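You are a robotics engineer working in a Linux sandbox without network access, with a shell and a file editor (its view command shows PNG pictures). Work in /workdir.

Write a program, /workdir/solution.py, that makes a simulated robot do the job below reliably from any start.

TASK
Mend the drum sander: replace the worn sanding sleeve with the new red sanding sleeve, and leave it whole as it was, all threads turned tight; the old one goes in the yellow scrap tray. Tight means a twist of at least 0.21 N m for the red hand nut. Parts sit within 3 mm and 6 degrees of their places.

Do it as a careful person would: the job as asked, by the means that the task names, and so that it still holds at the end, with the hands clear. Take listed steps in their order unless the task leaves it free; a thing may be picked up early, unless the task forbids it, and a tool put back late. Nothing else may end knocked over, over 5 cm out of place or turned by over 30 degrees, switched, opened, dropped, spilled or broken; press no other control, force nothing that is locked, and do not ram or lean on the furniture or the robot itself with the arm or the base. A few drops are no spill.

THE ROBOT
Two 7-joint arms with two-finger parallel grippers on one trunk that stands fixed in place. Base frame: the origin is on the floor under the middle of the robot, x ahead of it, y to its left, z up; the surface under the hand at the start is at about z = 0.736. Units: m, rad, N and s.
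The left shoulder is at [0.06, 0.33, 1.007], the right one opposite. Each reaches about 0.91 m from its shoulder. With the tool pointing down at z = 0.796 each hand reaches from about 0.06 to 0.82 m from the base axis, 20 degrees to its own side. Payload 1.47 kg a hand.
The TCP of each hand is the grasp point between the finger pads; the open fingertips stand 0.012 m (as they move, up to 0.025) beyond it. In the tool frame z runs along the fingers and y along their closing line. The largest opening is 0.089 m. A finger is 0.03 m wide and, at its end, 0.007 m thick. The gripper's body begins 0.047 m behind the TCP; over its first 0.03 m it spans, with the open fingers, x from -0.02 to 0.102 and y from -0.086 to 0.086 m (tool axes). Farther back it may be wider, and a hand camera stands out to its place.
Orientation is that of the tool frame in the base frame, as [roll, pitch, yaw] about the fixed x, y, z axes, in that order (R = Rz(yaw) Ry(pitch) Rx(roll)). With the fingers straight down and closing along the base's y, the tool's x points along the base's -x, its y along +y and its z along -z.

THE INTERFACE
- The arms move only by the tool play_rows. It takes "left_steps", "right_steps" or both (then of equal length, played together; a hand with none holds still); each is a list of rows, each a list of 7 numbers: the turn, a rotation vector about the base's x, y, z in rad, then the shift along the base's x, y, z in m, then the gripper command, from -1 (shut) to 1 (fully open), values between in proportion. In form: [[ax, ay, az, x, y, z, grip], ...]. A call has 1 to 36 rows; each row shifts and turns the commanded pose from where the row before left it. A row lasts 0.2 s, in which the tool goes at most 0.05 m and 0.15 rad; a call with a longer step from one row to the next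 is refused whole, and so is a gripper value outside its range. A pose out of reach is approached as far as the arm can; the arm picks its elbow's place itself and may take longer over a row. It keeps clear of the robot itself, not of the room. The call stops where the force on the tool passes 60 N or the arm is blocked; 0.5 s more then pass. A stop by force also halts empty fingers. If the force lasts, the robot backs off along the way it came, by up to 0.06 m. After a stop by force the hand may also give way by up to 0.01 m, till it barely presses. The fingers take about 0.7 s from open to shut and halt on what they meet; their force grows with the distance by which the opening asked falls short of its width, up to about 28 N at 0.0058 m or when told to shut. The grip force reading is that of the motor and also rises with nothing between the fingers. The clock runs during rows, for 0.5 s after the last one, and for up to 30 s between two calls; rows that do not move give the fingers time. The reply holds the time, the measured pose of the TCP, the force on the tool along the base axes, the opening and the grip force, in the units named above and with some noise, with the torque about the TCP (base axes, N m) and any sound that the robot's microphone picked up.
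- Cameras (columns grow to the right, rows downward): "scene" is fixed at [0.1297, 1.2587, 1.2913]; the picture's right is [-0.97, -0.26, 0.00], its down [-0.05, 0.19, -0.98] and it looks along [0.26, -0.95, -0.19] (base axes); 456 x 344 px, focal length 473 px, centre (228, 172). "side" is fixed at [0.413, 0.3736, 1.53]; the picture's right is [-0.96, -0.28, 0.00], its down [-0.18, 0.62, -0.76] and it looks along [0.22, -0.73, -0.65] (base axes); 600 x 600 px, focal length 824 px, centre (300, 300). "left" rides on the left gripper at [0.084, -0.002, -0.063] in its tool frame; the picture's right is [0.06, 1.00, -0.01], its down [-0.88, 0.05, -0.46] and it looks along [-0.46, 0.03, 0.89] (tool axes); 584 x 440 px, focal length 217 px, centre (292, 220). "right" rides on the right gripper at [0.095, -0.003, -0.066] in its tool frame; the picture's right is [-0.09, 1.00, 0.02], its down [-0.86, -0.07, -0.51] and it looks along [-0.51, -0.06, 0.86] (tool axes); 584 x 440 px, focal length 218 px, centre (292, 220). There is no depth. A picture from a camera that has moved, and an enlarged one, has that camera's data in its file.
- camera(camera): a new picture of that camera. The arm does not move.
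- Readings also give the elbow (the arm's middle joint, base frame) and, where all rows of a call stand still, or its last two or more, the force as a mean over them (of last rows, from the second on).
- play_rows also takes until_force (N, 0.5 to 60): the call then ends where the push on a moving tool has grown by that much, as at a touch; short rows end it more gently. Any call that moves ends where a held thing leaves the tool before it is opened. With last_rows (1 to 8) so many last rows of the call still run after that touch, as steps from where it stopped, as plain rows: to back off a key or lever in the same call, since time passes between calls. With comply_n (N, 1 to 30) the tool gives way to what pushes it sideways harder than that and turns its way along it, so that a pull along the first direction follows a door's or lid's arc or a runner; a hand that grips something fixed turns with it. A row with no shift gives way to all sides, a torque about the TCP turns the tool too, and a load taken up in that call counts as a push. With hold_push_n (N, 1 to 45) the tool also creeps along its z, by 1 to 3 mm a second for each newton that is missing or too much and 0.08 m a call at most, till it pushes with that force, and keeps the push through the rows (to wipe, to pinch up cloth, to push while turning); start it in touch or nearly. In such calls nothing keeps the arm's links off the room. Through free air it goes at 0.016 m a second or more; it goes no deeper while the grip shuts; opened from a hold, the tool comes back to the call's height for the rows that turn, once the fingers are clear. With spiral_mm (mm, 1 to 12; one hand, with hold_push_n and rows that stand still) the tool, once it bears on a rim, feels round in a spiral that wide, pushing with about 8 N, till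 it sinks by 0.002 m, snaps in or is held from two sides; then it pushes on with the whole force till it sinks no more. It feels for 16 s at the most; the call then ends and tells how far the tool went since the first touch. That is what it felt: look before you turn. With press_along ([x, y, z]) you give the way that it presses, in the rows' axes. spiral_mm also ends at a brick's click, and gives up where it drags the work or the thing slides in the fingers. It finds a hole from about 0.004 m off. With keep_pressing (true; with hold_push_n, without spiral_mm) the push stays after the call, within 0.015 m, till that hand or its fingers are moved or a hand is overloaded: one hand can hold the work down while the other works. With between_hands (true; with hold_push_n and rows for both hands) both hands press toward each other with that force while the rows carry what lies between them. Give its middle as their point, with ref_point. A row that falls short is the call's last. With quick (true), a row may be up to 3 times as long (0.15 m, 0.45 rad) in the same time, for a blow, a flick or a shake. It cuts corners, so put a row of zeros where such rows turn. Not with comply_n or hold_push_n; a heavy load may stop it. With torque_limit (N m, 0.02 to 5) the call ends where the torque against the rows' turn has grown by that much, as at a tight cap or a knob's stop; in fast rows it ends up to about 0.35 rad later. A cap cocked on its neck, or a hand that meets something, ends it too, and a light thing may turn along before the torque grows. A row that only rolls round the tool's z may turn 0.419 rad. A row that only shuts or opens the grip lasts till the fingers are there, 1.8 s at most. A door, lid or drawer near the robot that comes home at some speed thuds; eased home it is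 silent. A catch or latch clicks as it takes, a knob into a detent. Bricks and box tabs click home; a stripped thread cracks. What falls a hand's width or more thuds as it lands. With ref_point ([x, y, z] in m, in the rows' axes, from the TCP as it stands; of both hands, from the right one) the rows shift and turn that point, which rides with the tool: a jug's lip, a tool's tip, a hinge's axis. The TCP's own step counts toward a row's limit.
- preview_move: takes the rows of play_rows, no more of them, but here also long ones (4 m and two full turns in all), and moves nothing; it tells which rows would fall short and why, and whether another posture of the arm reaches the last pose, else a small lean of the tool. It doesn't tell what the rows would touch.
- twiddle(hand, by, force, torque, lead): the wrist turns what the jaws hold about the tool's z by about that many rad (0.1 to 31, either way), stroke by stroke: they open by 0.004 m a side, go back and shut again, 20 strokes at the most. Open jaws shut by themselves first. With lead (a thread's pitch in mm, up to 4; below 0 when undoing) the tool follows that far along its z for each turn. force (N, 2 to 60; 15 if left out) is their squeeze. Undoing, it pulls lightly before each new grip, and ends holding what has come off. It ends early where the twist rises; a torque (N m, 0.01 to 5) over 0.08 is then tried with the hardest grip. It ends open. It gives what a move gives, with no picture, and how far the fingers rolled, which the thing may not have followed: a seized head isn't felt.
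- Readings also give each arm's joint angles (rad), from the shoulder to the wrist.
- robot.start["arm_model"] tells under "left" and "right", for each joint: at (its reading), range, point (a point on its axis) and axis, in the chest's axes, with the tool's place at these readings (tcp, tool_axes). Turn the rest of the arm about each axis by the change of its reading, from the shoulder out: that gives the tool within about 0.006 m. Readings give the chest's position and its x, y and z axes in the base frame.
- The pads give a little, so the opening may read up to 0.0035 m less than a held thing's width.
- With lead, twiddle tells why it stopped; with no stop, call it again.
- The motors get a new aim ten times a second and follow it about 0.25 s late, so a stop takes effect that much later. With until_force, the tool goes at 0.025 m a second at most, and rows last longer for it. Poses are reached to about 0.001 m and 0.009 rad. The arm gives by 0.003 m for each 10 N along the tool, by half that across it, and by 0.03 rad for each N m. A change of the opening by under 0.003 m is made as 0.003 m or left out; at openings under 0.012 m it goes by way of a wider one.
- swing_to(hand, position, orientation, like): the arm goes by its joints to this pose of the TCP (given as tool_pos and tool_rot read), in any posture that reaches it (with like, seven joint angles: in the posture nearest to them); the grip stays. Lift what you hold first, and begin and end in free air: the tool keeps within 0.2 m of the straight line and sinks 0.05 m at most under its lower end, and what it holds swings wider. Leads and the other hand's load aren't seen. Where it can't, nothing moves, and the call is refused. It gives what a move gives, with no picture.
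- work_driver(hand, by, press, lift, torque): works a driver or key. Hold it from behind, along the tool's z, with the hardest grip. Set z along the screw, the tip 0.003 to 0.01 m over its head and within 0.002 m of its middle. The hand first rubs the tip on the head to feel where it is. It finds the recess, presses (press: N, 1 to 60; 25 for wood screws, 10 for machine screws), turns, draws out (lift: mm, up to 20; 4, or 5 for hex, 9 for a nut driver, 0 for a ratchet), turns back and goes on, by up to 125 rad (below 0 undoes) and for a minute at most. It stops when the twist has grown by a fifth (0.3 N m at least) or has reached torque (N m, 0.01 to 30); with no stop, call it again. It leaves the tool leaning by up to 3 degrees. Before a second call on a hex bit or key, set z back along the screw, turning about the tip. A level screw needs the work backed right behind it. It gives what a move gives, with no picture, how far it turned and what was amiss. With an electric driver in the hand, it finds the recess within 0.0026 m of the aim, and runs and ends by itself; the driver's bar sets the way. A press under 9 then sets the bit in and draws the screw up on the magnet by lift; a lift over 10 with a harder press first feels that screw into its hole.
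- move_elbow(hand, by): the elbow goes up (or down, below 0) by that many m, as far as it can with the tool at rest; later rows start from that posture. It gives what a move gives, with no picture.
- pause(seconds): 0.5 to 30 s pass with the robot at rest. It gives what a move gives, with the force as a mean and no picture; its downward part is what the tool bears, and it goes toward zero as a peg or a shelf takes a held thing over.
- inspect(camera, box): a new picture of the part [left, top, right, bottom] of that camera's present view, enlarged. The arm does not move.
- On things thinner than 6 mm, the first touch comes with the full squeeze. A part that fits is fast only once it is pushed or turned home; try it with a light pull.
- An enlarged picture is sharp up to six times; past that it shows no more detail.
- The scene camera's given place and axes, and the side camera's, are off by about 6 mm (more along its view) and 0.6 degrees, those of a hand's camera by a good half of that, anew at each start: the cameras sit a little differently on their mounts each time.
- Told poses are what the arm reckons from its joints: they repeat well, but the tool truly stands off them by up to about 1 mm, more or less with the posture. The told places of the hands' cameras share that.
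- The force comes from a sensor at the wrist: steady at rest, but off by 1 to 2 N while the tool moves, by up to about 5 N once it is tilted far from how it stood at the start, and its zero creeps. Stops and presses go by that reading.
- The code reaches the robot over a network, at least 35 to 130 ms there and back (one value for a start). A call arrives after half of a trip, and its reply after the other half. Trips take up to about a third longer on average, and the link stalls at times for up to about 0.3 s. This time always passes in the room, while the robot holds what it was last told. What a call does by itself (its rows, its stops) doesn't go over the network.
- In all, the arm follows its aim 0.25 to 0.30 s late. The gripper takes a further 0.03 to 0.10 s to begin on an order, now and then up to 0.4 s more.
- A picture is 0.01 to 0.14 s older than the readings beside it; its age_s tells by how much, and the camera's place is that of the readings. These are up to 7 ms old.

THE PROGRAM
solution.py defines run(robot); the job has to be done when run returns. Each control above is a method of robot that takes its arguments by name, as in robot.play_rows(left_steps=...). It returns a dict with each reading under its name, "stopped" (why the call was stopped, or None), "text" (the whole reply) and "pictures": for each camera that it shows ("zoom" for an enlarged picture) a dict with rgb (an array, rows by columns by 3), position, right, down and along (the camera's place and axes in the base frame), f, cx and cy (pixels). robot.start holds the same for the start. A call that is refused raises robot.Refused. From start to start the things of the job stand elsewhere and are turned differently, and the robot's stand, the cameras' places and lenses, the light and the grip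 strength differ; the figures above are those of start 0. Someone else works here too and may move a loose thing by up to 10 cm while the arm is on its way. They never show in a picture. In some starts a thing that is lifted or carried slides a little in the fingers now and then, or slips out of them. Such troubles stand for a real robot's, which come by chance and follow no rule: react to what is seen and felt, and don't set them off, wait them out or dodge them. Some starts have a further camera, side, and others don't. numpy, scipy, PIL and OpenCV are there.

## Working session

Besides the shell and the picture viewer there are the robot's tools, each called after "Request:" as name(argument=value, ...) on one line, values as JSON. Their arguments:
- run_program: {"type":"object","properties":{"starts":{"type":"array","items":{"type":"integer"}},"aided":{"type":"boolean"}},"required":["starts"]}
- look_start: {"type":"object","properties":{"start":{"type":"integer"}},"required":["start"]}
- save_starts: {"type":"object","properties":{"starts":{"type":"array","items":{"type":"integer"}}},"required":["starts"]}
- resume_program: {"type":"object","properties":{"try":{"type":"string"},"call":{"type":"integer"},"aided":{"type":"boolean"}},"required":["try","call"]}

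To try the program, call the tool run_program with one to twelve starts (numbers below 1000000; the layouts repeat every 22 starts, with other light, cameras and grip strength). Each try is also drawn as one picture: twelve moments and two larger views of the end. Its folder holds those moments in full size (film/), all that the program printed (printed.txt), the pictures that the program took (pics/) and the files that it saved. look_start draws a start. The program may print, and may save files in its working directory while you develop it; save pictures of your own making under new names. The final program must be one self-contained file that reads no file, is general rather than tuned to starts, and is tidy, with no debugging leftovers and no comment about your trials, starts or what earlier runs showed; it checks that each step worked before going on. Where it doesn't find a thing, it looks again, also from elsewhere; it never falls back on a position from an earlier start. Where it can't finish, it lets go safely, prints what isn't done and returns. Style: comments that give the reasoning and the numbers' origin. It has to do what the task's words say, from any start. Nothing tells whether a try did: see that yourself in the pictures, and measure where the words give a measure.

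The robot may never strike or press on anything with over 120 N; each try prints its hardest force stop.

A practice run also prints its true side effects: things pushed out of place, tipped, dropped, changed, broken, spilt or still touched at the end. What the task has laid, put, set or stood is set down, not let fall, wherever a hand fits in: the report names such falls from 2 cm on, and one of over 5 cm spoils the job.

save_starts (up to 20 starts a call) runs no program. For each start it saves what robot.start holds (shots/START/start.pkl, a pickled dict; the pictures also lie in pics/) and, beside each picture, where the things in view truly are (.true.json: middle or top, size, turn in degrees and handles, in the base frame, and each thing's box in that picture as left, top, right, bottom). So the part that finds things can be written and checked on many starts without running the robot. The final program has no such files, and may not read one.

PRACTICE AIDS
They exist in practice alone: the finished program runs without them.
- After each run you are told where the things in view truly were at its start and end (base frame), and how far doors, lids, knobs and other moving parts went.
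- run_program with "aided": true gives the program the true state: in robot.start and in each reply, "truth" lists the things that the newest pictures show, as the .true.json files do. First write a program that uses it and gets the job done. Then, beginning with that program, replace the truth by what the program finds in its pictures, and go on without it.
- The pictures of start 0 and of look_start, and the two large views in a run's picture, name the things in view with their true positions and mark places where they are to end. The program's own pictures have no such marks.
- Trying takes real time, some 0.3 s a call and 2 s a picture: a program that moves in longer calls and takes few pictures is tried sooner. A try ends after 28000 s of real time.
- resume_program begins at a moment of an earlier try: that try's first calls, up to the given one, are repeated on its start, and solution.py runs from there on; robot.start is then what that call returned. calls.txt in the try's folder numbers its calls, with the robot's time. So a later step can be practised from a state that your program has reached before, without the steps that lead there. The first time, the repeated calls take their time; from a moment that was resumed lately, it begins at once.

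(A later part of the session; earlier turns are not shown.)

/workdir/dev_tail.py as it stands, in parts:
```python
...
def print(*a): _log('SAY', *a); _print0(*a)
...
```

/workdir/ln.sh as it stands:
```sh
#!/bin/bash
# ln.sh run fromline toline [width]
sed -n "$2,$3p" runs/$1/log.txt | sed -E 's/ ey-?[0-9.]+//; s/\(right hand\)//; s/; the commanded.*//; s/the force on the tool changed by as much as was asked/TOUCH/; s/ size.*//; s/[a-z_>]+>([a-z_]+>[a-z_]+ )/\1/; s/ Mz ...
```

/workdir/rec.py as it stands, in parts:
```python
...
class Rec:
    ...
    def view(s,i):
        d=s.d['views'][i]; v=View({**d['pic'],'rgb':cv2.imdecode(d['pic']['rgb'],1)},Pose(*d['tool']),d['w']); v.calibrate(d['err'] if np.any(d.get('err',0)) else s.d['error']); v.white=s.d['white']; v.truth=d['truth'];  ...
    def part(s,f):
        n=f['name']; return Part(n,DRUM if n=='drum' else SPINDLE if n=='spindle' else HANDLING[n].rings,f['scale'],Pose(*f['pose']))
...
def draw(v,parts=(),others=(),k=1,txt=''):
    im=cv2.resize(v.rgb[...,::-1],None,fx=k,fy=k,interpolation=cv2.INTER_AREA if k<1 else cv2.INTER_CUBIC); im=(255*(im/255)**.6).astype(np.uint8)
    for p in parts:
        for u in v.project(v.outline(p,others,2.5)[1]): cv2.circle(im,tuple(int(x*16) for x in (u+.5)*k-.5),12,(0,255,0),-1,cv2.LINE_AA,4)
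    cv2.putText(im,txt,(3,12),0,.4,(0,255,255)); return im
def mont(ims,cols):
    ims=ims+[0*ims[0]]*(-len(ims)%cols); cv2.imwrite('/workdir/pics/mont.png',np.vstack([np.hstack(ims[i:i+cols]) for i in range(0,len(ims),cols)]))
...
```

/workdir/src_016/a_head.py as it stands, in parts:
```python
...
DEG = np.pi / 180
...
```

Request:
run_program(starts=[48,49,50,51,54,55,56,57,59,60], aided=true)

```text
start 48: the program ran to its end; ended at 1132 s after 636 calls; force stops 0; side effects: sp worn was dropped, not set down; sp nut was dropped, not set down; picture: runs/017_start48/film.png
truly, at the start (base frame, m): steel flange middle [0.672, -0.08, 0.763], turned -90.0 degrees; steel flange middle [0.672, -0.08, 0.83], turned -90.0 degrees; brass spacer middle [0.672, -0.08, 0.844], turned -90.0 degrees; small brush wheel middle [0.672, -0.08, 0.87], turned -90.0 degrees; thick washer middle [0.672, -0.08, 0.889], turned -90.0 degrees; red sanding sleeve middle [0.661, -0.224, 0.767], turned 33.0 degrees; red hand nut middle [0.672, -0.08, 0.906], turned -101.0 degrees; worn sanding sleeve middle [0.672, -0.08, 0.796], turned -90.0 degrees; yellow scrap tray top [0.659, -0.358, 0.742], turned -96.0 degrees; short silver stud middle [0.61, 0.458, 0.754], turned -90.0 degrees
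truly, at the end (base frame, m): steel flange middle [0.672, -0.079, 0.763], turned -89.0 degrees; steel flange middle [0.672, -0.079, 0.83], turned -88.0 degrees; brass spacer middle [0.671, -0.08, 0.844], turned -162.0 degrees; small brush wheel middle [0.671, -0.08, 0.87], turned -78.0 degrees; thick washer middle [0.671, -0.08, 0.889], turned 44.0 degrees; red sanding sleeve middle [0.672, -0.079, 0.796], turned 45.0 degrees; red hand nut middle [0.704, 0.03, 0.749], turned 128.0 degrees; worn sanding sleeve middle [0.658, -0.36, 0.771], turned -115.0 degrees; yellow scrap tray top [0.661, -0.359, 0.742], turned -96.0 degrees
HARNESS [('hand nut', True), ('spacer', False), ('worn sleeve', False)]
spacer: it slipped out of the fingers; trying again
worn sleeve: it slipped out of the fingers; trying again
hand nut: it is not where it was; trying again
hand nut: it slipped out of the fingers; trying again
hand nut: the fingers met something on the way down; trying again
hand nut: the fingers met something on the way down; trying again
hand nut: the fingers met something on the way down; trying again
hand nut: the fingers met something on the way down; trying again
hand nut: the fingers met something on the way down; trying again
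hand nut: the fingers met something on the way down; trying again
hand nut: the fingers met something on the way down; trying again
hand nut: the fingers met something on the way down; trying again
hand nut: the fingers met something on the way down; trying again
hand nut: the fingers met something on the way down; trying again
hand nut: the fingers met something on the way down; trying again
hand nut: the fingers met something on the way down; trying again
Stopped: the hand nut could not be moved.
Not done: screw on the hand nut.

start 49: the program ran to its end; ended at 1024 s after 544 calls; force stops 0; side effects: none; picture: runs/017_start49/film.png
truly, at the start (base frame, m): steel flange middle [0.675, -0.066, 0.759], turned -90.0 degrees; steel flange middle [0.675, -0.066, 0.826], turned -90.0 degrees; small brush wheel middle [0.675, -0.066, 0.866], turned -90.0 degrees; thick washer middle [0.675, -0.066, 0.886], turned -90.0 degrees; red sanding sleeve middle [0.517, -0.151, 0.763], turned -13.0 degrees; red hand nut middle [0.675, -0.066, 0.903], turned -28.0 degrees; worn sanding sleeve middle [0.675, -0.066, 0.792], turned -90.0 degrees; yellow scrap tray top [0.645, -0.243, 0.738], turned -90.0 degrees; water bottle middle [0.449, -0.315, 0.797], turned 106.0 degrees
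truly, at the end (base frame, m): steel flange middle [0.675, -0.066, 0.759], turned -90.0 degrees; rubber drum middle [0.675, -0.065, 0.793], turned -90.0 degrees; steel flange middle [0.33, 0.21, 0.738], turned -49.0 degrees; brass spacer middle [0.421, 0.171, 0.744], turned -39.0 degrees; small brush wheel middle [0.56, -0.39, 0.751], turned -115.0 degrees; thick washer middle [0.673, -0.389, 0.736], turned -118.0 degrees; red sanding sleeve middle [0.665, -0.076, 0.85], turned 1.0 degrees; red hand nut middle [0.39, 0.081, 0.745], turned -129.0 degrees; worn sanding sleeve middle [0.645, -0.244, 0.767], turned -119.0 degrees; yellow scrap tray top [0.646, -0.243, 0.738], turned -90.0 degrees; water bottle middle [0.449, -0.315, 0.797], turned 106.0 degrees; yellow scrap tray middle [0.646, -0.243, 0.749], turned -90.0 degrees
HARNESS [('brush wheel', True), ('new sleeve', True), ('hand nut', False)]
hand nut: it slipped out of the fingers; trying again
hand nut: it does not stand upright where it was put; trying again
hand nut: it does not stand upright where it was put; trying again
hand nut: it did not come down where it should; trying again
hand nut: it did not come down where it should; trying again
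hand nut: it did not come down where it should; trying again
spacer: it slipped out of the fingers; trying again
new sleeve: it slipped out of the fingers; trying again
new sleeve: there is no free way for the hand; trying again
new sleeve: there is no free way for the hand; trying again
new sleeve: there is no free way for the hand; trying again
new sleeve: there is no free way for the hand; trying again
new sleeve: there is no free way for the hand; trying again
new sleeve: there is no free way for the hand; trying again
new sleeve: there is no free way for the hand; trying again
new sleeve: there is no free way for the hand; trying again
new sleeve: there is no free way for the hand; trying again
new sleeve: there is no free way for the hand; trying again
new sleeve: there is no free way for the hand; trying again
new sleeve: there is no free way for the hand; trying again
new sleeve: there is no free way for the hand; trying again
new sleeve: there is no free way for the hand; trying again
Stopped: the new sleeve could not be moved.
Not done: put on the new sleeve, put on the flange, put on the spacer, put on the brush wheel, put on the washer, screw on the hand nut.

start 50: the program ran to its end; ended at 1287 s after 672 calls; force stops 0; side effects: none; picture: runs/017_start50/film.png
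truly, at the start (base frame, m): steel flange middle [0.646, -0.023, 0.771], turned -90.0 degrees; steel flange middle [0.646, -0.023, 0.838], turned -90.0 degrees; brass spacer middle [0.646, -0.023, 0.851], turned -90.0 degrees; small brush wheel middle [0.646, -0.023, 0.878], turned -90.0 degrees; thick washer middle [0.646, -0.023, 0.897], turned -90.0 degrees; red sanding sleeve middle [0.678, 0.069, 0.775], turned -142.0 degrees; red hand nut middle [0.646, -0.023, 0.914], turned 173.0 degrees; worn sanding sleeve middle [0.646, -0.023, 0.804], turned -90.0 degrees; yellow scrap tray top [0.621, -0.307, 0.75], turned -96.0 degrees
truly, at the end (base frame, m): steel flange middle [0.646, -0.023, 0.771], turned -86.0 degrees; rubber drum middle [0.646, -0.023, 0.805], turned -87.0 degrees; steel flange middle [0.41, 0.15, 0.75], turned -135.0 degrees; brass spacer middle [0.51, -0.009, 0.756], turned -66.0 degrees; small brush wheel middle [0.595, 0.117, 0.763], turned -77.0 degrees; thick washer middle [0.6, -0.16, 0.748], turned -99.0 degrees; red sanding sleeve middle [0.307, 0.3, 0.772], turned 42.0 degrees; red hand nut middle [0.51, -0.1, 0.757], turned 87.0 degrees; worn sanding sleeve middle [0.62, -0.308, 0.779], turned 155.0 degrees; yellow scrap tray top [0.622, -0.307, 0.75], turned -96.0 degrees
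hand nut: it slipped out of the fingers; trying again
HARNESS [('hand nut', False), ('new sleeve', True), ('brush wheel', True)]
hand nut: it slipped out of the fingers; trying again
new sleeve: it slipped out of the fingers; trying again
new sleeve: it is nowhere to be seen; trying again
new sleeve: the fingers met something on the way down; trying again
new sleeve: the fingers met something on the way down; trying again
new sleeve: the fingers met something on the way down; trying again
new sleeve: the fingers met something on the way down; trying again
new sleeve: the fingers met something on the way down; trying again
new sleeve: the fingers met something on the way down; trying again
new sleeve: the fingers met something on the way down; trying again
new sleeve: the fingers met something on the way down; trying again
new sleeve: the fingers met something on the way down; trying again
new sleeve: it has slid in the fingers; trying again
new sleeve: it did not come down where it should; trying again
new sleeve: it did not come down where it should; trying again
Stopped: the new sleeve could not be moved.
Not done: put on the new sleeve, put on the flange, put on the spacer, put on the brush wheel, put on the washer, screw on the hand nut.

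start 51: the program ran to its end; ended at 2871 s after 1536 calls; force stops 0; side effects: none; picture: runs/017_start51/film.png
truly, at the start (base frame, m): steel flange middle [0.664, -0.08, 0.758], turned -89.0 degrees; steel flange middle [0.664, -0.08, 0.823], turned -89.0 degrees; small brush wheel middle [0.664, -0.08, 0.862], turned -89.0 degrees; thick washer middle [0.664, -0.08, 0.881], turned -89.0 degrees; red sanding sleeve middle [0.705, -0.258, 0.761], turned 21.0 degrees; red hand nut middle [0.664, -0.08, 0.897], turned 72.0 degrees; worn sanding sleeve middle [0.664, -0.08, 0.79], turned -89.0 degrees; yellow scrap tray top [0.517, -0.164, 0.737], turned 113.0 degrees; small spray bottle middle [0.593, 0.095, 0.846], turned 53.0 degrees; yellow scrap tray middle [0.517, -0.164, 0.747], turned 113.0 degrees
truly, at the end (base frame, m): steel flange middle [0.665, -0.08, 0.758], turned -89.0 degrees; rubber drum middle [0.664, -0.081, 0.791], turned -88.0 degrees; steel flange middle [0.331, 0.071, 0.737], turned -54.0 degrees; brass spacer middle [0.612, -0.279, 0.743], turned -135.0 degrees; small brush wheel middle [0.4, 0.182, 0.749], turned -53.0 degrees; thick washer middle [0.43, 0.082, 0.736], turned -48.0 degrees; red sanding sleeve middle [0.661, -0.097, 0.847], turned 63.0 degrees; red hand nut middle [0.43, -0.019, 0.744], turned -109.0 degrees; worn sanding sleeve middle [0.518, -0.164, 0.765], turned -91.0 degrees; yellow scrap tray top [0.517, -0.164, 0.737], turned 113.0 degrees; small spray bottle middle [0.593, 0.095, 0.846], turned 53.0 degrees; yellow scrap tray middle [0.517, -0.164, 0.747], turned 113.0 degrees
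HARNESS [('new sleeve', True), ('brush wheel', False), ('flange', False)]
brush wheel: it slipped out of the fingers; trying again
flange: it slipped out of the fingers; trying again
new sleeve: it slipped out of the fingers; trying again
new sleeve: it is nowhere to be seen; trying again
new sleeve: it is nowhere to be seen; trying again
new sleeve: it is nowhere to be seen; trying again
new sleeve: it is nowhere to be seen; trying again
new sleeve: it is nowhere to be seen; trying again
new sleeve: it is nowhere to be seen; trying again
new sleeve: it is nowhere to be seen; trying again
new sleeve: it is nowhere to be seen; trying again
new sleeve: it is nowhere to be seen; trying again
new sleeve: it is nowhere to be seen; trying again
new sleeve: it is nowhere to be seen; trying again
new sleeve: it is nowhere to be seen; trying again
new sleeve: it is nowhere to be seen; trying again
new sleeve: it is nowhere to be seen; trying again
Stopped: the new sleeve could not be moved.
Not done: put on the new sleeve, put on the flange, put on the spacer, put on the brush wheel, put on the washer, screw on the hand nut.

start 54: the program ran to its end; ended at 3762 s after 1497 calls; force stops 0; side effects: sp worn was dropped, not set down; picture: runs/017_start54/film.png
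truly, at the start (base frame, m): steel flange middle [0.682, -0.101, 0.764], turned -96.0 degrees; steel flange middle [0.682, -0.101, 0.827], turned -96.0 degrees; small brush wheel middle [0.682, -0.101, 0.865], turned -96.0 degrees; thick washer middle [0.682, -0.101, 0.884], turned -96.0 degrees; red sanding sleeve middle [0.742, -0.201, 0.768], turned -64.0 degrees; red hand nut middle [0.682, -0.101, 0.897], turned -96.0 degrees; worn sanding sleeve middle [0.682, -0.101, 0.795], turned -96.0 degrees; yellow scrap tray top [0.575, -0.228, 0.744], turned 17.0 degrees; wood stain tin middle [0.584, 0.101, 0.799], turned 114.0 degrees
truly, at the end (base frame, m): steel flange middle [0.682, -0.101, 0.764], turned -95.0 degrees; steel flange middle [0.682, -0.101, 0.827], turned -90.0 degrees; small brush wheel middle [0.682, -0.101, 0.865], turned -93.0 degrees; thick washer middle [0.682, -0.101, 0.884], turned -88.0 degrees; red sanding sleeve middle [0.682, -0.101, 0.795], turned -43.0 degrees; red hand nut middle [0.174, 0.051, 0.056], turned -22.0 degrees; worn sanding sleeve middle [0.573, -0.228, 0.771], turned -113.0 degrees; yellow scrap tray top [0.575, -0.228, 0.744], turned 17.0 degrees; wood stain tin middle [0.584, 0.101, 0.799], turned 114.0 degrees; yellow scrap tray middle [0.575, -0.228, 0.754], turned 17.0 degrees
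HARNESS [('worn sleeve', False), ('hand nut', True), ('new sleeve', True)]
worn sleeve: it slipped out of the fingers; trying again
new sleeve: it slipped out of the fingers; trying again
new sleeve: the fingers met something on the way down; trying again
new sleeve: it has slid in the fingers; trying again
new sleeve: it did not come down where it should; trying again
new sleeve: it did not come down where it should; trying again
spacer: it slipped out of the fingers; trying again
hand nut: it slipped out of the fingers; trying again
hand nut: it is nowhere to be seen; trying again
hand nut: it is nowhere to be seen; trying again
hand nut: it is nowhere to be seen; trying again
hand nut: it is nowhere to be seen; trying again
hand nut: it is nowhere to be seen; trying again
hand nut: it is nowhere to be seen; trying again
hand nut: it is nowhere to be seen; trying again
hand nut: it is nowhere to be seen; trying again
hand nut: it is nowhere to be seen; trying again
hand nut: there is no free way for the hand; trying again
hand nut: there is no free way for the hand; trying again
hand nut: there is no free way for the hand; trying again
hand nut: there is no free way for the hand; trying again
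hand nut: there is no free way for the hand; trying again
Stopped: the hand nut could not be moved.
Not done: screw on the hand nut.

start 55: the program ran to its end; ended at 463 s after 229 calls; force stops 0; side effects: none; picture: runs/017_start55/film.png
truly, at the start (base frame, m): steel flange middle [0.686, -0.129, 0.772], turned -99.0 degrees; steel flange middle [0.686, -0.129, 0.835], turned -99.0 degrees; brass spacer middle [0.686, -0.129, 0.848], turned -99.0 degrees; small brush wheel middle [0.686, -0.129, 0.874], turned -99.0 degrees; thick washer middle [0.686, -0.129, 0.892], turned -99.0 degrees; red sanding sleeve middle [0.755, -0.249, 0.775], turned 172.0 degrees; red hand nut middle [0.686, -0.129, 0.905], turned -99.0 degrees; worn sanding sleeve middle [0.686, -0.129, 0.803], turned -99.0 degrees; yellow scrap tray top [0.483, -0.219, 0.752], turned 53.0 degrees; water bottle middle [0.604, 0.007, 0.811], turned -21.0 degrees; wood stain tin middle [0.503, -0.485, 0.807], turned 23.0 degrees; yellow scrap tray middle [0.483, -0.219, 0.762], turned 53.0 degrees
truly, at the end (base frame, m): steel flange middle [0.686, -0.129, 0.772], turned -99.0 degrees; steel flange middle [0.686, -0.129, 0.835], turned -99.0 degrees; brass spacer middle [0.686, -0.129, 0.848], turned -99.0 degrees; small brush wheel middle [0.686, -0.129, 0.874], turned -99.0 degrees; thick washer middle [0.686, -0.129, 0.892], turned -99.0 degrees; red sanding sleeve middle [0.755, -0.249, 0.775], turned 172.0 degrees; red hand nut middle [0.895, -0.351, 0.758], turned 118.0 degrees; worn sanding sleeve middle [0.686, -0.129, 0.803], turned -99.0 degrees; yellow scrap tray top [0.483, -0.219, 0.752], turned 53.0 degrees; water bottle middle [0.604,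 0.007, 0.811], turned -21.0 degrees; yellow scrap tray middle [0.483, -0.219, 0.762], turned 53.0 degrees
HARNESS [('hand nut', False), ('new sleeve', True), ('spacer', False)]
hand nut: it slipped out of the fingers; trying again
hand nut: there is no free way for the hand; trying again
hand nut: there is no free way for the hand; trying again
hand nut: there is no free way for the hand; trying again
hand nut: there is no free way for the hand; trying again
hand nut: there is no free way for the hand; trying again
hand nut: there is no free way for the hand; trying again
hand nut: there is no free way for the hand; trying again
hand nut: there is no free way for the hand; trying again
hand nut: there is no free way for the hand; trying again
hand nut: there is no free way for the hand; trying again
hand nut: there is no free way for the hand; trying again
hand nut: there is no free way for the hand; trying again
hand nut: there is no free way for the hand; trying again
hand nut: there is no free way for the hand; trying again
Stopped: the hand nut could not be moved.
Not done: take off the hand nut, take off the washer, take off the brush wheel, take off the spacer, take off the flange, scrap the worn sleeve, put on the new sleeve, put on the flange, put on the spacer, put on the brush wheel, put on the washer, screw on the hand nut.

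start 56: the program ran to its end; ended at 896 s after 486 calls; force stops 0; side effects: sp worn was dropped, not set down; sp nut was dropped, not set down; picture: runs/017_start56/film.png
truly, at the start (base frame, m): steel flange middle [0.667, -0.119, 0.767], turned -93.0 degrees; steel flange middle [0.667, -0.119, 0.834], turned -93.0 degrees; small brush wheel middle [0.667, -0.119, 0.875], turned -93.0 degrees; thick washer middle [0.667, -0.119, 0.895], turned -93.0 degrees; red sanding sleeve middle [0.616, -0.211, 0.77], turned -114.0 degrees; red hand nut middle [0.667, -0.119, 0.909], turned -93.0 degrees; worn sanding sleeve middle [0.667, -0.119, 0.8], turned -93.0 degrees; yellow scrap tray top [0.655, -0.413, 0.745], turned -98.0 degrees; glue bottle middle [0.677, 0.084, 0.828], turned 178.0 degrees
truly, at the end (base frame, m): 
HARNESS [('hand nut', True), ('new sleeve', True), ('worn sleeve', False)]
washer: it slipped out of the fingers; trying again
worn sleeve: it slipped out of the fingers; trying again
new sleeve: it slipped out of the fingers; trying again
hand nut: it slipped out of the fingers; trying again
hand nut: there is no free way for the hand; trying again
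hand nut: there is no free way for the hand; trying again
hand nut: there is no free way for the hand; trying again
hand nut: there is no free way for the hand; trying again
hand nut: there is no free way for the hand; trying again
hand nut: there is no free way for the hand; trying again
hand nut: there is no free way for the hand; trying again
hand nut: there is no free way for the hand; trying again
hand nut: there is no free way for the hand; trying again
hand nut: there is no free way for the hand; trying again
hand nut: there is no free way for the hand; trying again
hand nut: there is no free way for the hand; trying again
hand nut: there is no free way for the hand; trying again
hand nut: there is no free way for the hand; trying again
Stopped: the hand nut could not be moved.
Not done: screw on the hand nut.

start 57: the program ran to its end; ended at 1183 s after 721 calls; force stops 0; side effects: none; picture: runs/017_start57/film.png
truly, at the start (base frame, m): steel flange middle [0.676, -0.189, 0.757], turned -88.0 degrees; steel flange middle [0.676, -0.189, 0.824], turned -88.0 degrees; brass spacer middle [0.676, -0.189, 0.837], turned -88.0 degrees; small brush wheel middle [0.676, -0.189, 0.864], turned -88.0 degrees; thick washer middle [0.676, -0.189, 0.883], turned -88.0 degrees; red sanding sleeve middle [0.577, -0.22, 0.76], turned 13.0 degrees; red hand nut middle [0.676, -0.189, 0.897], turned 16.0 degrees; worn sanding sleeve middle [0.676, -0.189, 0.79], turned -88.0 degrees; yellow scrap tray top [0.666, -0.472, 0.735], turned -88.0 degrees; small spray bottle middle [0.444, -0.4, 0.844], turned 118.0 degrees; water bottle middle [0.581, -0.048, 0.795], turned 88.0 degrees
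truly, at the end (base frame, m): steel flange middle [0.676, -0.189, 0.757], turned -88.0 degrees; steel flange middle [0.676, -0.189, 0.824], turned -92.0 degrees; brass spacer middle [0.564, -0.069, 0.741], turned -139.0 degrees; small brush wheel middle [0.498, -0.13, 0.748], turned -109.0 degrees; thick washer middle [0.66, -0.33, 0.734], turned -16.0 degrees; red sanding sleeve middle [0.676, -0.188, 0.79], turned 14.0 degrees; red hand nut middle [0.431, -0.02, 0.742], turned -80.0 degrees; worn sanding sleeve middle [0.666, -0.473, 0.764], turned 112.0 degrees; yellow scrap tray top [0.667, -0.472, 0.735], turned -88.0 degrees; water bottle middle [0.584, -0.041, 0.795], turned 86.0 degrees; small spray bottle middle [0.444, -0.4, 0.844], turned 118.0 degrees
HARNESS [('spacer', True), ('hand nut', False), ('worn sleeve', False)]
hand nut: it slipped out of the fingers; trying again
washer: it slipped out of the fingers; trying again
washer: it slipped out of the fingers; trying again
worn sleeve: it slipped out of the fingers; trying again
spacer: it slipped out of the fingers; trying again
spacer: it is not where it was; trying again
spacer: there is no free way for the hand; trying again
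spacer: there is no free way for the hand; trying again
spacer: there is no free way for the hand; trying again
spacer: there is no free way for the hand; trying again
spacer: there is no free way for the hand; trying again
spacer: there is no free way for the hand; trying again
spacer: there is no free way for the hand; trying again
spacer: there is no free way for the hand; trying again
spacer: there is no free way for the hand; trying again
spacer: there is no free way for the hand; trying again
spacer: there is no free way for the hand; trying again
spacer: there is no free way for the hand; trying again
spacer: there is no free way for the hand; trying again
Stopped: the spacer could not be moved.
Not done: put on the spacer, put on the brush wheel, put on the washer, screw on the hand nut.

start 59: the program ran to its end; ended at 1522 s after 760 calls; force stops 0; side effects: sp worn was dropped, not set down; picture: runs/017_start59/film.png
truly, at the start (base frame, m): steel flange middle [0.663, -0.1, 0.764], turned -96.0 degrees; steel flange middle [0.663, -0.1, 0.829], turned -96.0 degrees; brass spacer middle [0.663, -0.1, 0.843], turned -96.0 degrees; small brush wheel middle [0.663, -0.1, 0.868], turned -96.0 degrees; thick washer middle [0.663, -0.1, 0.887], turned -96.0 degrees; red sanding sleeve middle [0.5, -0.224, 0.768], turned 75.0 degrees; red hand nut middle [0.663, -0.1, 0.901], turned -96.0 degrees; worn sanding sleeve middle [0.663, -0.1, 0.796], turned -96.0 degrees; yellow scrap tray top [0.642, -0.351, 0.743], turned -79.0 degrees; glue bottle middle [0.412, -0.425, 0.827], turned -23.0 degrees
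truly, at the end (base frame, m): steel flange middle [0.663, -0.099, 0.764], turned -95.0 degrees; steel flange middle [0.663, -0.1, 0.829], turned -95.0 degrees; brass spacer middle [0.663, -0.099, 0.843], turned -160.0 degrees; small brush wheel middle [0.663, -0.1, 0.868], turned -95.0 degrees; thick washer middle [0.663, -0.1, 0.887], turned -95.0 degrees; red sanding sleeve middle [0.663, -0.099, 0.796], turned 82.0 degrees; red hand nut middle [0.663, -0.1, 0.901], turned 157.0 degrees; worn sanding sleeve middle [0.642, -0.353, 0.772], turned 167.0 degrees; yellow scrap tray top [0.644, -0.351, 0.743], turned -79.0 degrees; short silver stud middle [0.65, 0.347, 0.754], turned -96.0 degrees
HARNESS [('spacer', False), ('hand nut', True), ('worn sleeve', False)]
spacer: it slipped out of the fingers; trying again
worn sleeve: it slipped out of the fingers; trying again
hand nut: it slipped out of the fingers; trying again
hand nut: it does not stand upright where it was put; trying again
hand nut: it does not stand upright where it was put; trying again
The new sleeve is on, the nut is tight and the old sleeve is in the tray.

start 60: the program ran to its end; ended at 2920 s after 1261 calls; force stops 0; side effects: sp flange1 was dropped, not set down; picture: runs/017_start60/film.png
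truly, at the start (base frame, m): steel flange middle [0.657, -0.172, 0.762], turned -93.0 degrees; steel flange middle [0.657, -0.172, 0.828], turned -93.0 degrees; small brush wheel middle [0.657, -0.172, 0.869], turned -93.0 degrees; thick washer middle [0.657, -0.172, 0.888], turned -93.0 degrees; red sanding sleeve middle [0.582, -0.078, 0.765], turned -33.0 degrees; red hand nut middle [0.657, -0.172, 0.902], turned -93.0 degrees; worn sanding sleeve middle [0.657, -0.172, 0.795], turned -93.0 degrees; yellow scrap tray top [0.658, -0.425, 0.74], turned -90.0 degrees; water bottle middle [0.504, -0.24, 0.799], turned 77.0 degrees; small spray bottle middle [0.417, -0.485, 0.849], turned 91.0 degrees
truly, at the end (base frame, m): steel flange middle [0.657, -0.171, 0.762], turned -93.0 degrees; rubber drum middle [0.657, -0.171, 0.795], turned -92.0 degrees; steel flange middle [0.622, -0.278, 0.74], turned -1.0 degrees; brass spacer middle [0.611, 0.021, 0.746], turned -75.0 degrees; small brush wheel middle [0.411, 0.041, 0.753], turned -60.0 degrees; thick washer middle [0.472, -0.048, 0.739], turned -73.0 degrees; red sanding sleeve middle [0.657, -0.172, 0.795], turned -44.0 degrees; red hand nut middle [0.52, 0.032, 0.747], turned -22.0 degrees; worn sanding sleeve middle [0.658, -0.424, 0.769], turned -132.0 degrees; yellow scrap tray top [0.658, -0.425, 0.74], turned -90.0 degrees; water bottle middle [0.504, -0.24, 0.799], turned 77.0 degrees; leaflet middle [0.86, -0.152, 0.862], turned -95.0 degrees
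HARNESS [('flange', True), ('spacer', True), ('hand nut', False)]
hand nut: it slipped out of the fingers; trying again
hand nut: out of reach; trying again
hand nut: out of reach; trying again
hand nut: out of reach; trying again
hand nut: out of reach; trying again
hand nut: out of reach; trying again
hand nut: out of reach; trying again
hand nut: out of reach; trying again
hand nut: out of reach; trying again
hand nut: out of reach; trying again
hand nut: it does not stand upright where it was put; trying again
flange: it slipped out of the fingers; trying again
flange: the fingers met something on the way down; trying again
flange: the fingers met something on the way down; trying again
flange: the fingers met something on the way down; trying again
flange: the fingers met something on the way down; trying again
flange: the fingers met something on the way down; trying again
flange: the fingers met something on the way down; trying again
flange: the fingers met something on the way down; trying again
flange: the fingers met something on the way down; trying again
flange: the fingers met something on the way down; trying again
flange: the fingers met something on the way down; trying again
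flange: the fingers met something on the way down; trying again
flange: the fingers met something on the way down; trying again
flange: the fingers met something on the way down; trying again
flange: the fingers met something on the way down; trying again
Stopped: the flange could not be moved.
Not done: put on the flange, put on the spacer, put on the brush wheel, put on the washer, screw on the hand nut.
```

```bash
cd /workdir
cat > t_slip.py <<'E'
import glob,re,sys
for d in sorted(glob.glob('runs/'+sys.argv[1])):
    L=open(d+'/log.txt').read().split('\n')
    for i,l in enumerate(L):
        if l.startswith('SAY') and 'slipped' in l and not any('HARNESS drop' in x for x in L[i-8:i]):
            p=[x for x in L[i-4:i] if x.startswith('  #')][-1]; name=l[4:].split(':')[0]
            f=next((x for x in L[i:i+80] if x.startswith('FIT') and 'true tilt' in x and name in x),'')
            m=re.search(r'm[-0-9.]+ \[(.*?)\].*ERR \[(.*?)\] true tilt (\S+)',f)
            pos=[float(x) for x in re.search(r' p \[(.*?)\]',p)[1].split()]
            t=[round(float(a)-float(b)-c) for a,b,c in zip(m[1].split(),m[2].split(),pos)] if m else None
            print(d[5:],name,p.split()[2][-34:],'z%.0f'%pos[2],'landed',t,'tilt',m and m[3])
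E
python3 t_slip.py '01[4-7]_*'
```

```text
014_start10 flange transfer>mount>feel_round z846 landed [4, 1, -20] tilt 0
014_start2 washer transfer>take>rise>feel z807 landed [-4, 0, -67] tilt 0
014_start7 brush wheel carry_over>go_to_best>travel>go z857 landed [0, -3, -108] tilt 0
014_start9 flange transfer>mount>lower_load>feel z856 landed [1, 1, -26] tilt 0
015_start16 flange transfer>take>rise>feel z808 landed [1, 1, -68] tilt 0
015_start20 washer carry_over>go_to_best>travel>swing z984 landed [2, -44, -112] tilt 180
015_start6 spacer transfer>take>rise>feel z822 landed [0, -1, -66] tilt 0
015_start6 spacer transfer>take>rise>feel z864 landed [37, -18, -108] tilt 0
015_start6 spacer transfer>take>rise>feel z801 landed [-5, 4, -45] tilt 0
015_start6 spacer carry_over>go_to_best>travel>go z986 landed [4, 52, -230] tilt 0
016_start41 spacer transfer>take>rise>feel z899 landed [0, 1, -54] tilt 0
016_start41 flange carry_over>go_to_best>travel>go z859 landed [1, 1, -111] tilt 0
016_start44 spacer transfer>take>rise>feel z889 landed [-1, 2, -46] tilt 0
016_start44 flange carry_over>go_to_best>travel>swing z981 landed [-49, 17, -241] tilt 0
016_start46 washer carry_over>go_to_best>travel>go z845 landed [159, -102, 71] tilt 0
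016_start53 spacer transfer>take>rise>feel z894 landed [-1, -1, -51] tilt 0
016_start61 washer carry_over>go_to_best>travel>go z856 landed [-1, 1, -106] tilt 0
016_start61 spacer park>set_down>lower_load>feel z807 landed [0, 1, -50] tilt 0
016_start61 flange transfer>take>rise>feel z819 landed [2, 1, -68] tilt 0
017_start49 spacer park>set_down>lower_load>feel z829 landed [10, -7, -85] tilt 0
017_start50 hand nut carry_over>go_to_best>travel>go z854 landed [57, 137, 85] tilt 0
017_start54 spacer transfer>take>rise>feel z809 landed [2, -4, -59] tilt 0
017_start56 washer carry_over>go_to_best>travel>go z878 landed [-2, 1, -135] tilt 0
017_start57 washer carry_over>go_to_best>travel>go z838 landed [16, 141, 78] tilt 0
017_start57 washer park>set_down>lower_load>feel z787 landed [4, -3, 27] tilt 180
```

```bash
cd /workdir; cat > ar.sh <<'E'
#!/bin/bash
# ar.sh run pattern nth before after : log lines round the nth match
n=$(grep -n "$2" runs/$1/log.txt | sed -n "$3p" | cut -d: -f1); ./ln.sh $1 $((n-$4)) $((n+$5)) ${6:-160} | sed -E 's/ q \[[^]]*\]//' | grep -v "settle>go\|^MERIT 35"
E
chmod +x ar.sh; ./ar.sh 017_start48 "met something" 1 9 0; echo; ./ar.sh 017_start60 "met something" 1 9 0; echo; ./ar.sh 017_start50 "met something" 1 9 0; echo;  ./ar.sh 017_start60 "SAY.*out of reach" 1 6 0 220
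```

```text
 #502 t936 take>set_fingers p [ 729.3 4.2 1005.9] h26 l20 F [-0.2 -0.3 0.4] w55.9 g0
 #503 t938 travel>swing dq 0.04 p [700.7 28.5 859.1] h8 l10 F [-0.2 -0.5 0.2] w55.9 g0
 #504 t939 travel>go p [700.6 28.6 850.5] h8 l10 F [-0.5 -0.4 0.1] w55.9 g0
MERIT -5 of -4
FIT take>confirm hand nut v98 m0.86 [701.8 29.6 746.6] tilt [-0. 0.7] T1 s0.951 ERR [-2.2 -0.4 -2.4] true tilt 0
 #507 t943 come_down_on>feel until_for=4.0 p [701.3 30.4 823.1] h8 l10 F [0.8 1. 1.1] w55.9 g0 stopped in row 10 : TOUCH
 #508 t944 come_down_on>feel until_for=4.0 p [701.3 30.7 822.3] h9 l10 F [0.8 1.8 1.9] w55.9 g0 stopped in row 3 : TOUCH
 #509 t945 come_down_on>feel until_for=4.0 p [700.5 31.1 822.3] h8 l10 F [0.9 1.7 1.4] w55.9 g0 stopped in row 3 : TOUCH
SAY hand nut: the fingers met something on the way down; trying again

FIT seek>sightings flange v278 m0.54 [ 666.1 -234.5 761.1] tilt [ -0.5 -57.3] T90 s0.962 ERR [ 9.1 -63.5 -0.9] true tilt 0
 #1080 t2500 take>set_fingers p [ 419.5 -234.7 1025.4] h14 l5 F [0.2 0.1 0.3] w71.1 g0
 #1081 t2502 travel>swing dq 0.07 p [ 654.5 -171.3 947.5] h15 l39 F [0.6 0.1 0.4] w71.1 g0
 #1082 t2503 travel>go p [ 654.3 -171.7 947.4] h15 l39 F [0.6 0. 0.3] w71.1 g0
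MERIT 10 of 11
 #1084 t2512 come_down_on>feel until_for=4.0 p [ 654.6 -172. 803.3] h15 l39 F [0.6 0.1 0.2] w71.1 g0
 #1085 t2514 come_down_on>feel until_for=4.0 p [ 654.4 -172. 790.6] h15 l39 F [ 0.4 -0.2 0.6] w71.1 g0 stopped in row 5 : TOUCH
 #1086 t2515 come_down_on>feel until_for=4.0 p [ 654.7 -171.9 790.6] h15 l39 F [0.4 0. 0.7] w71.1 g0 stopped in row 2 : TOUCH
SAY flange: the fingers met something on the way down; trying again

 #539 t1007 travel>swing dq 0.01 p [643. -28.7 990.1] h43 l49 F [0.1 0.3 0.6] w67.2 g0
 #540 t1008 travel>go p [642.8 -28.3 990.9] h42 l49 F [0.1 0.7 0.7] w67.2 g0
MERIT 32 of 33
 #542 t1015 come_down_on>feel until_for=4.0 p [641.7 -26.7 898.4] h43 l49 F [-1.2 2. 0.7] w66.8 g0 stopped in row 25 : TOUCH
 #543 t1016 come_down_on>feel until_for=4.0 p [641.9 -26.7 897.2] h43 l49 F [-1.2 2.7 0.9] w66.8 g0 stopped in row 3 : TOUCH
 #544 t1017 come_down_on>feel until_for=4.0 p [642.5 -26.7 895.8] h43 l49 F [-1.4 3. 1.1] w66.8 g0 stopped in row 3 : TOUCH
 #545 t1018 come_down_on>feel until_for=4.0 p [641.3 -26. 888.4] h43 l49 F [-1.3 3. 1. ] w66.8 g0 stopped in row 4 : TOUCH
 #546 t1020 come_down_on>feel until_for=4.0 p [641.8 -26.6 887.2] h43 l49 F [-1.2 3. 1.3] w66.8 g0 stopped in row 3 : TOUCH
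SAY new sleeve: the fingers met something on the way down; trying again

REFUSED travel>swing it found no way there; nothing moved [0.09613081636549517, -0.2816010917526206, 1.005601550188381] [-2.4 -1.7 0. 2.7 -0.1 2.5 2.9]
 #203 t450 travel>go p [ 212.1 -47.9 1024.5] h61 l5 F [ 0.3 -0.4 0.3] w0.0 g23
REFUSED travel>swing it found no way there; nothing moved [0.09613081636549517, -0.2816010917526206, 1.005601550188381] [-2.4 -1.7 0. 2.7 -0.1 2.5 2.9]
 #204 t452 travel>go p [ 211.6 -48. 1086.3] h61 l5 F [ 0.1 -0.4 0.4] w0.0 g23
 #205 t457 travel>swing dq 0.04 p [ 96.6 -281.5 1086.4] h50 l20 F [ 0.4 -0.5 0.4] w0.0 g23
 #206 t458 travel>go p [ 96.4 -281.6 1084.5] h50 l20 F [ 0.4 -0.5 0.5] w0.0 g23 right hand out of reach, approached as far as the arm can: row 1 (row 1: the arm would meet the robot's body; short by 
SAY hand nut: out of reach; trying again
```

```bash
cd /workdir; python3 - <<'E'
from rec import *
ims=[]
for run,name,k in (('017_start48','hand nut',-1),('017_start49','new sleeve',-1),('017_start50','new sleeve',0),('017_start51','new sleeve',0),('017_start56','hand nut',-1),('017_start57','spacer',-1),('017_start60','flange',0),('017_start55','hand nut',-1),('017_start54','new sleeve',0)):
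    r=Rec(run); F=[f for f in r.fits if f['name']==name and 'sightings' in f['where']]; v=F[k]['views']; f=max((f for f in F if f['views']==v),key=lambda f:f['m'])
    print(run,v,round(f['m'],2),r.part(f).middle,round(r.part(f).tilt/DEG),f['truth'] and {k:f['truth'].get(k) for k in('centre','tilt')})
    ims.append(draw(r.view(v[0]),[r.part(f)],k=.7,txt=run))
mont(ims,3)
E
```

```text
017_start48 [96, 97] 0.83 [0.7  0.03 0.75] 1 {'centre': [0.704, 0.03, 0.749], 'tilt': 0}
017_start49 [103, 104] 0.55 [ 0.64 -0.26  0.76] 19 {'centre': [0.665, -0.076, 0.85], 'tilt': 7}
017_start50 [75, 76] 0.49 [ 0.65 -0.03  0.82] 2 {'centre': [0.652, -0.034, 0.861], 'tilt': 9}
017_start51 [53, 54] 0.51 [ 0.65 -0.11  0.79] 89 {'centre': [0.661, -0.097, 0.847], 'tilt': 0}
017_start56 [81, 82] 0.84 [ 0.77 -0.06  0.75] 180 {'centre': [0.49, -0.088, 0.83], 'tilt': 2}
017_start57 [161, 162] 0.32 [ 0.63 -0.14  0.75] 4 {'centre': [0.564, -0.069, 0.741], 'tilt': 0}
017_start60 [275, 276] 0.59 [ 0.66 -0.17  0.83] 6 {'centre': [0.657, -0.171, 0.762], 'tilt': 0}
017_start55 [49, 50] 0.32 [ 0.53 -0.18  0.8 ] 90 {'centre': [0.895, -0.351, 0.758], 'tilt': 180}
017_start54 [51, 52] 0.56 [ 0.67 -0.13  0.8 ] 87 {'centre': [0.688, -0.115, 0.851], 'tilt': 2}
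```

View /workdir/pics/mont.png

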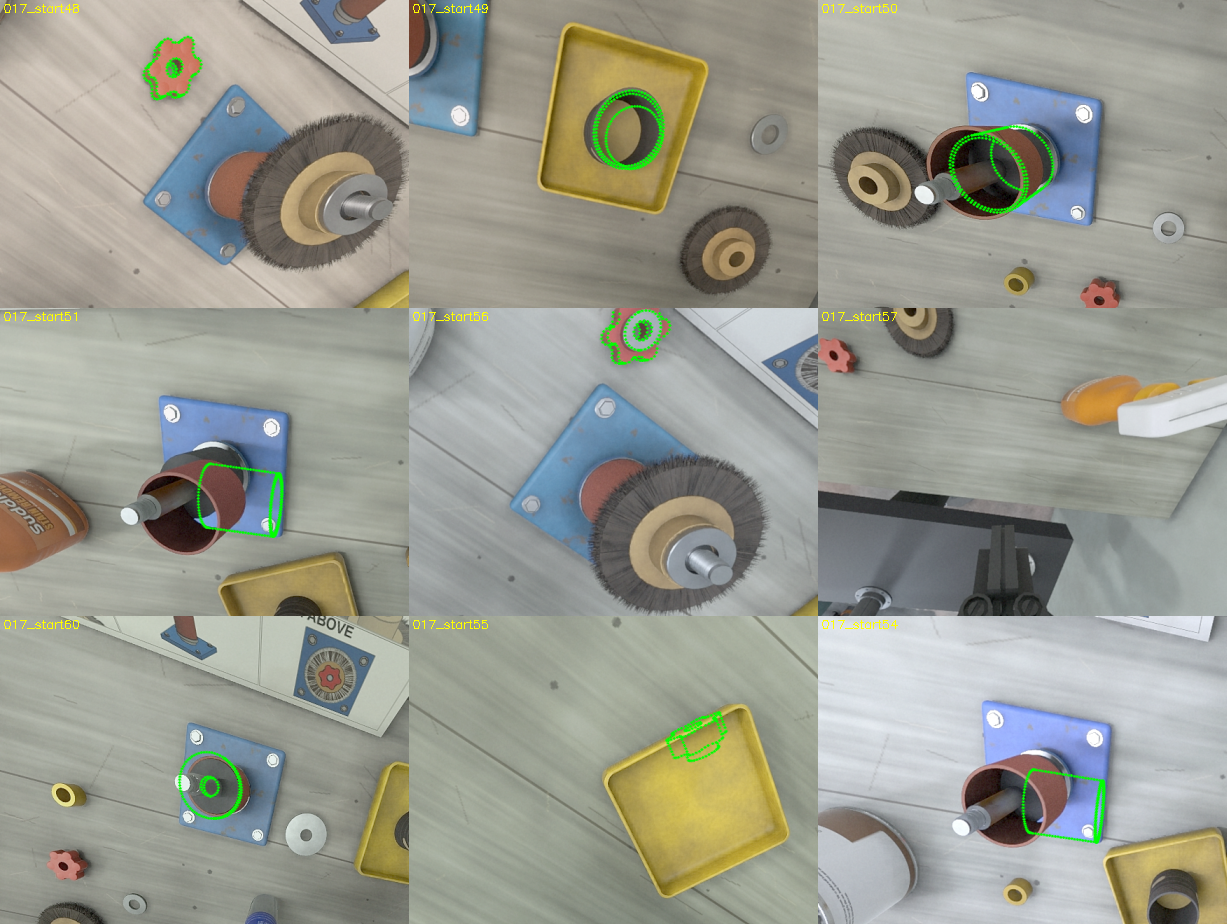

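```bash
cd /workdir; for a in "49 hand.nut" "59 hand.nut"; do set -- $a; n=$(grep -n "HARNESS drop ('$2" runs/017_start$1/log.txt | head -1 | cut -d: -f1); ./ln.sh 017_start$1 $n $((n+135)) 200 | grep "FIT.*\(measure_load\|confirm\) hand\|SAY\|grasp\|lower_load" | sed -E 's/ q \[[^]]*\]//; s/ F \[[^]]*\]//; s/ tilt \[[^]]*\]//; s/ s0\.[0-9]+//; s/; trying again//; s/until_for=//; s/stopped in row//' | head -38; echo; done
```

```text
SAY hand nut: it slipped out of the fingers
FIT take>confirm hand nut v27 m0.91 [527.5 -86.9 745.4] T178 ERR [-147.5 -21.9 -182.6] true tilt 0
 #139 t250 grasp>set_fingers p [526. -66.7 764.6] h-85 l48 w38.8 g28
FIT transfer>measure_load hand nut v28 m0.90 [527.1 -86.5 828.6] T180 ERR [0.1 0.5 1.6] true tilt 180
FIT set_down>measure_load hand nut v29 m0.90 [528.9 -1. 838.4] T113 ERR [ 0.9 -0. 0.4] true tilt 111
 #150 t271 lower_load>feel 3 p [539. 6.4 783.8] h35 l-20 w38.8 g28  20 : TOUCH
 #151 t272 lower_load>feel 3 p [539.1 6.4 783.8] h35 l-20 w38.8 g28  2 : TOUCH
SAY hand nut: it does not stand upright where it was put
FIT take>confirm hand nut v32 m0.77 [510.5 -10.7 745.4] T178 ERR [ 0.5 -0.7 0.4] true tilt 180
 #168 t321 grasp>set_fingers p [512.6 -4.8 765.2] h72 l-20 w38.8 g28
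FIT transfer>measure_load hand nut v33 m0.65 [511. -10.5 826.5] T179 ERR [ 0. -0.5 0.5] true tilt 180
FIT set_down>measure_load hand nut v34 m0.68 [550.3 39.8 837.3] T102 ERR [ 0.3 -0.2 -0.7] true tilt 100
 #179 t343 lower_load>feel 3 p [535.3 29.2 766.6] h37 l60 w38.8 g28  21 : TOUCH
 #180 t344 lower_load>feel 3 p [535.5 29.3 766.6] h37 l60 w38.8 g28  2 : TOUCH
SAY hand nut: it does not stand upright where it was put
FIT take>confirm hand nut v37 m0.86 [540.6 44.4 752.8] T91 ERR [-0.4 -1.6 -0.2] true tilt 90
 #198 t397 grasp>set_fingers p [543.7 47.4 763.4] h44 l-20 w42.8 g28
FIT transfer>measure_load hand nut v38 m0.85 [542. 45. 833.9] T90 ERR [-0. -0. 0.9] true tilt 90
FIT set_down>measure_load hand nut v39 m0.85 [530.3 0.3 826.6] T11 ERR [ 0.3 0.3 -0.4] true tilt 10
 #210 t419 lower_load>feel 3 p [522.1 -5.2 759. ] h35 l60 w42.8 g27  18 : TOUCH
 #211 t420 lower_load>feel 3 p [522.1 -5.2 759. ] h35 l60 w42.8 g28  2 : TOUCH
FIT set_down>measure_load hand nut v40 m0.85 [530.1 0.3 753. ] T10 ERR [ 0.1 0.3 -1. ] true tilt 10
SAY hand nut: it did not come down where it should
FIT transfer>measure_load hand nut v41 m0.86 [529.7 -0.2 825.4] T11 ERR [ 0.7 -0.2 -0.6] true tilt 10

SAY hand nut: it slipped out of the fingers
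FIT take>confirm hand nut v95 m0.78 [521.6 194.3 749.6] T179 ERR [-0.4 1.3 -0.4] true tilt 180
 #515 t949 grasp>set_fingers p [516.1 199. 769.9] h137 l-20 w38.0 g28
FIT transfer>measure_load hand nut v96 m0.69 [522.3 194.2 831. ] T179 ERR [0.3 1.2 0. ] true tilt 180
FIT set_down>measure_load hand nut v97 m0.65 [529.6 -59.9 842. ] T102 ERR [-0.4 1.1 0. ] true tilt 100
 #526 t970 lower_load>feel 3 p [514.4 -69.2 772.6] h30 l60 w38.0 g28  20 : TOUCH
 #527 t972 lower_load>feel 3 p [514.2 -69.2 772.6] h30 l60 w38.0 g27  2 : TOUCH
SAY hand nut: it does not stand upright where it was put
```

```bash
cd /workdir; ./ar.sh 017_start54 "has slid" 1 14 18 200 | grep "FIT\|SAY\|grasp\|lower_load\|rise" | sed -E 's/ s0\.[0-9]+//; s/; trying again//; s/until_for=//; s/stopped in row//'
```

```text
 #391 t700 grasp>set_fingers p [677. -99. 831.4] h-25 l49 F [0.7 0.8 0.1] w49.8 g5
 #392 t708 rise>feel 10 p [676.8 -98.8 971.5] h-25 l49 F [ 0.1 0.9 -0.2] w49.8 g6
FIT transfer>measure_load new sleeve v79 m0.48 [678.4 -99.8 928.2] tilt [ 3.9 -0.1] T4 ERR [ -8.6 4.2 -60.8] true tilt 13
FIT line_up>measure_load new sleeve v80 m0.57 [ 678.7 -102.6 937.7] tilt [7.5 7.8] T11 ERR [ -7.3 -5.6 -63.3] true tilt 9
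FIT mount>line_up drum v80 m0.95 [ 682.2 -101.1 797. ] tilt [0. 0.] T0 ERR [ 0.2 -0.1 1. ] true tilt 0
SAY new sleeve: it has slid in the fingers
FIT transfer>measure_load new sleeve v81 m0.55 [ 679. -102.4 937.7] tilt [7.2 7. ] T10 ERR [ -7. -5.4 -63.3] true tilt 9
FIT set_down>measure_load new sleeve v82 m0.49 [408.1 168.6 856.5] tilt [3.3 6.3] T7 ERR [ -1.9 -3.4 -55.5] true tilt 2
 #412 t736 lower_load>feel 3 p [407.7 166.7 795.2] h55 l60 F [ 0.6 2.2 -0.1] w49.8 g5
SAY new sleeve: it did not come down where it should
FIT transfer>measure_load new sleeve v83 m0.51 [409.9 170. 846.9] tilt [3.8 6.1] T7 ERR [ -2.1 -3. -56.1] true tilt 2
```

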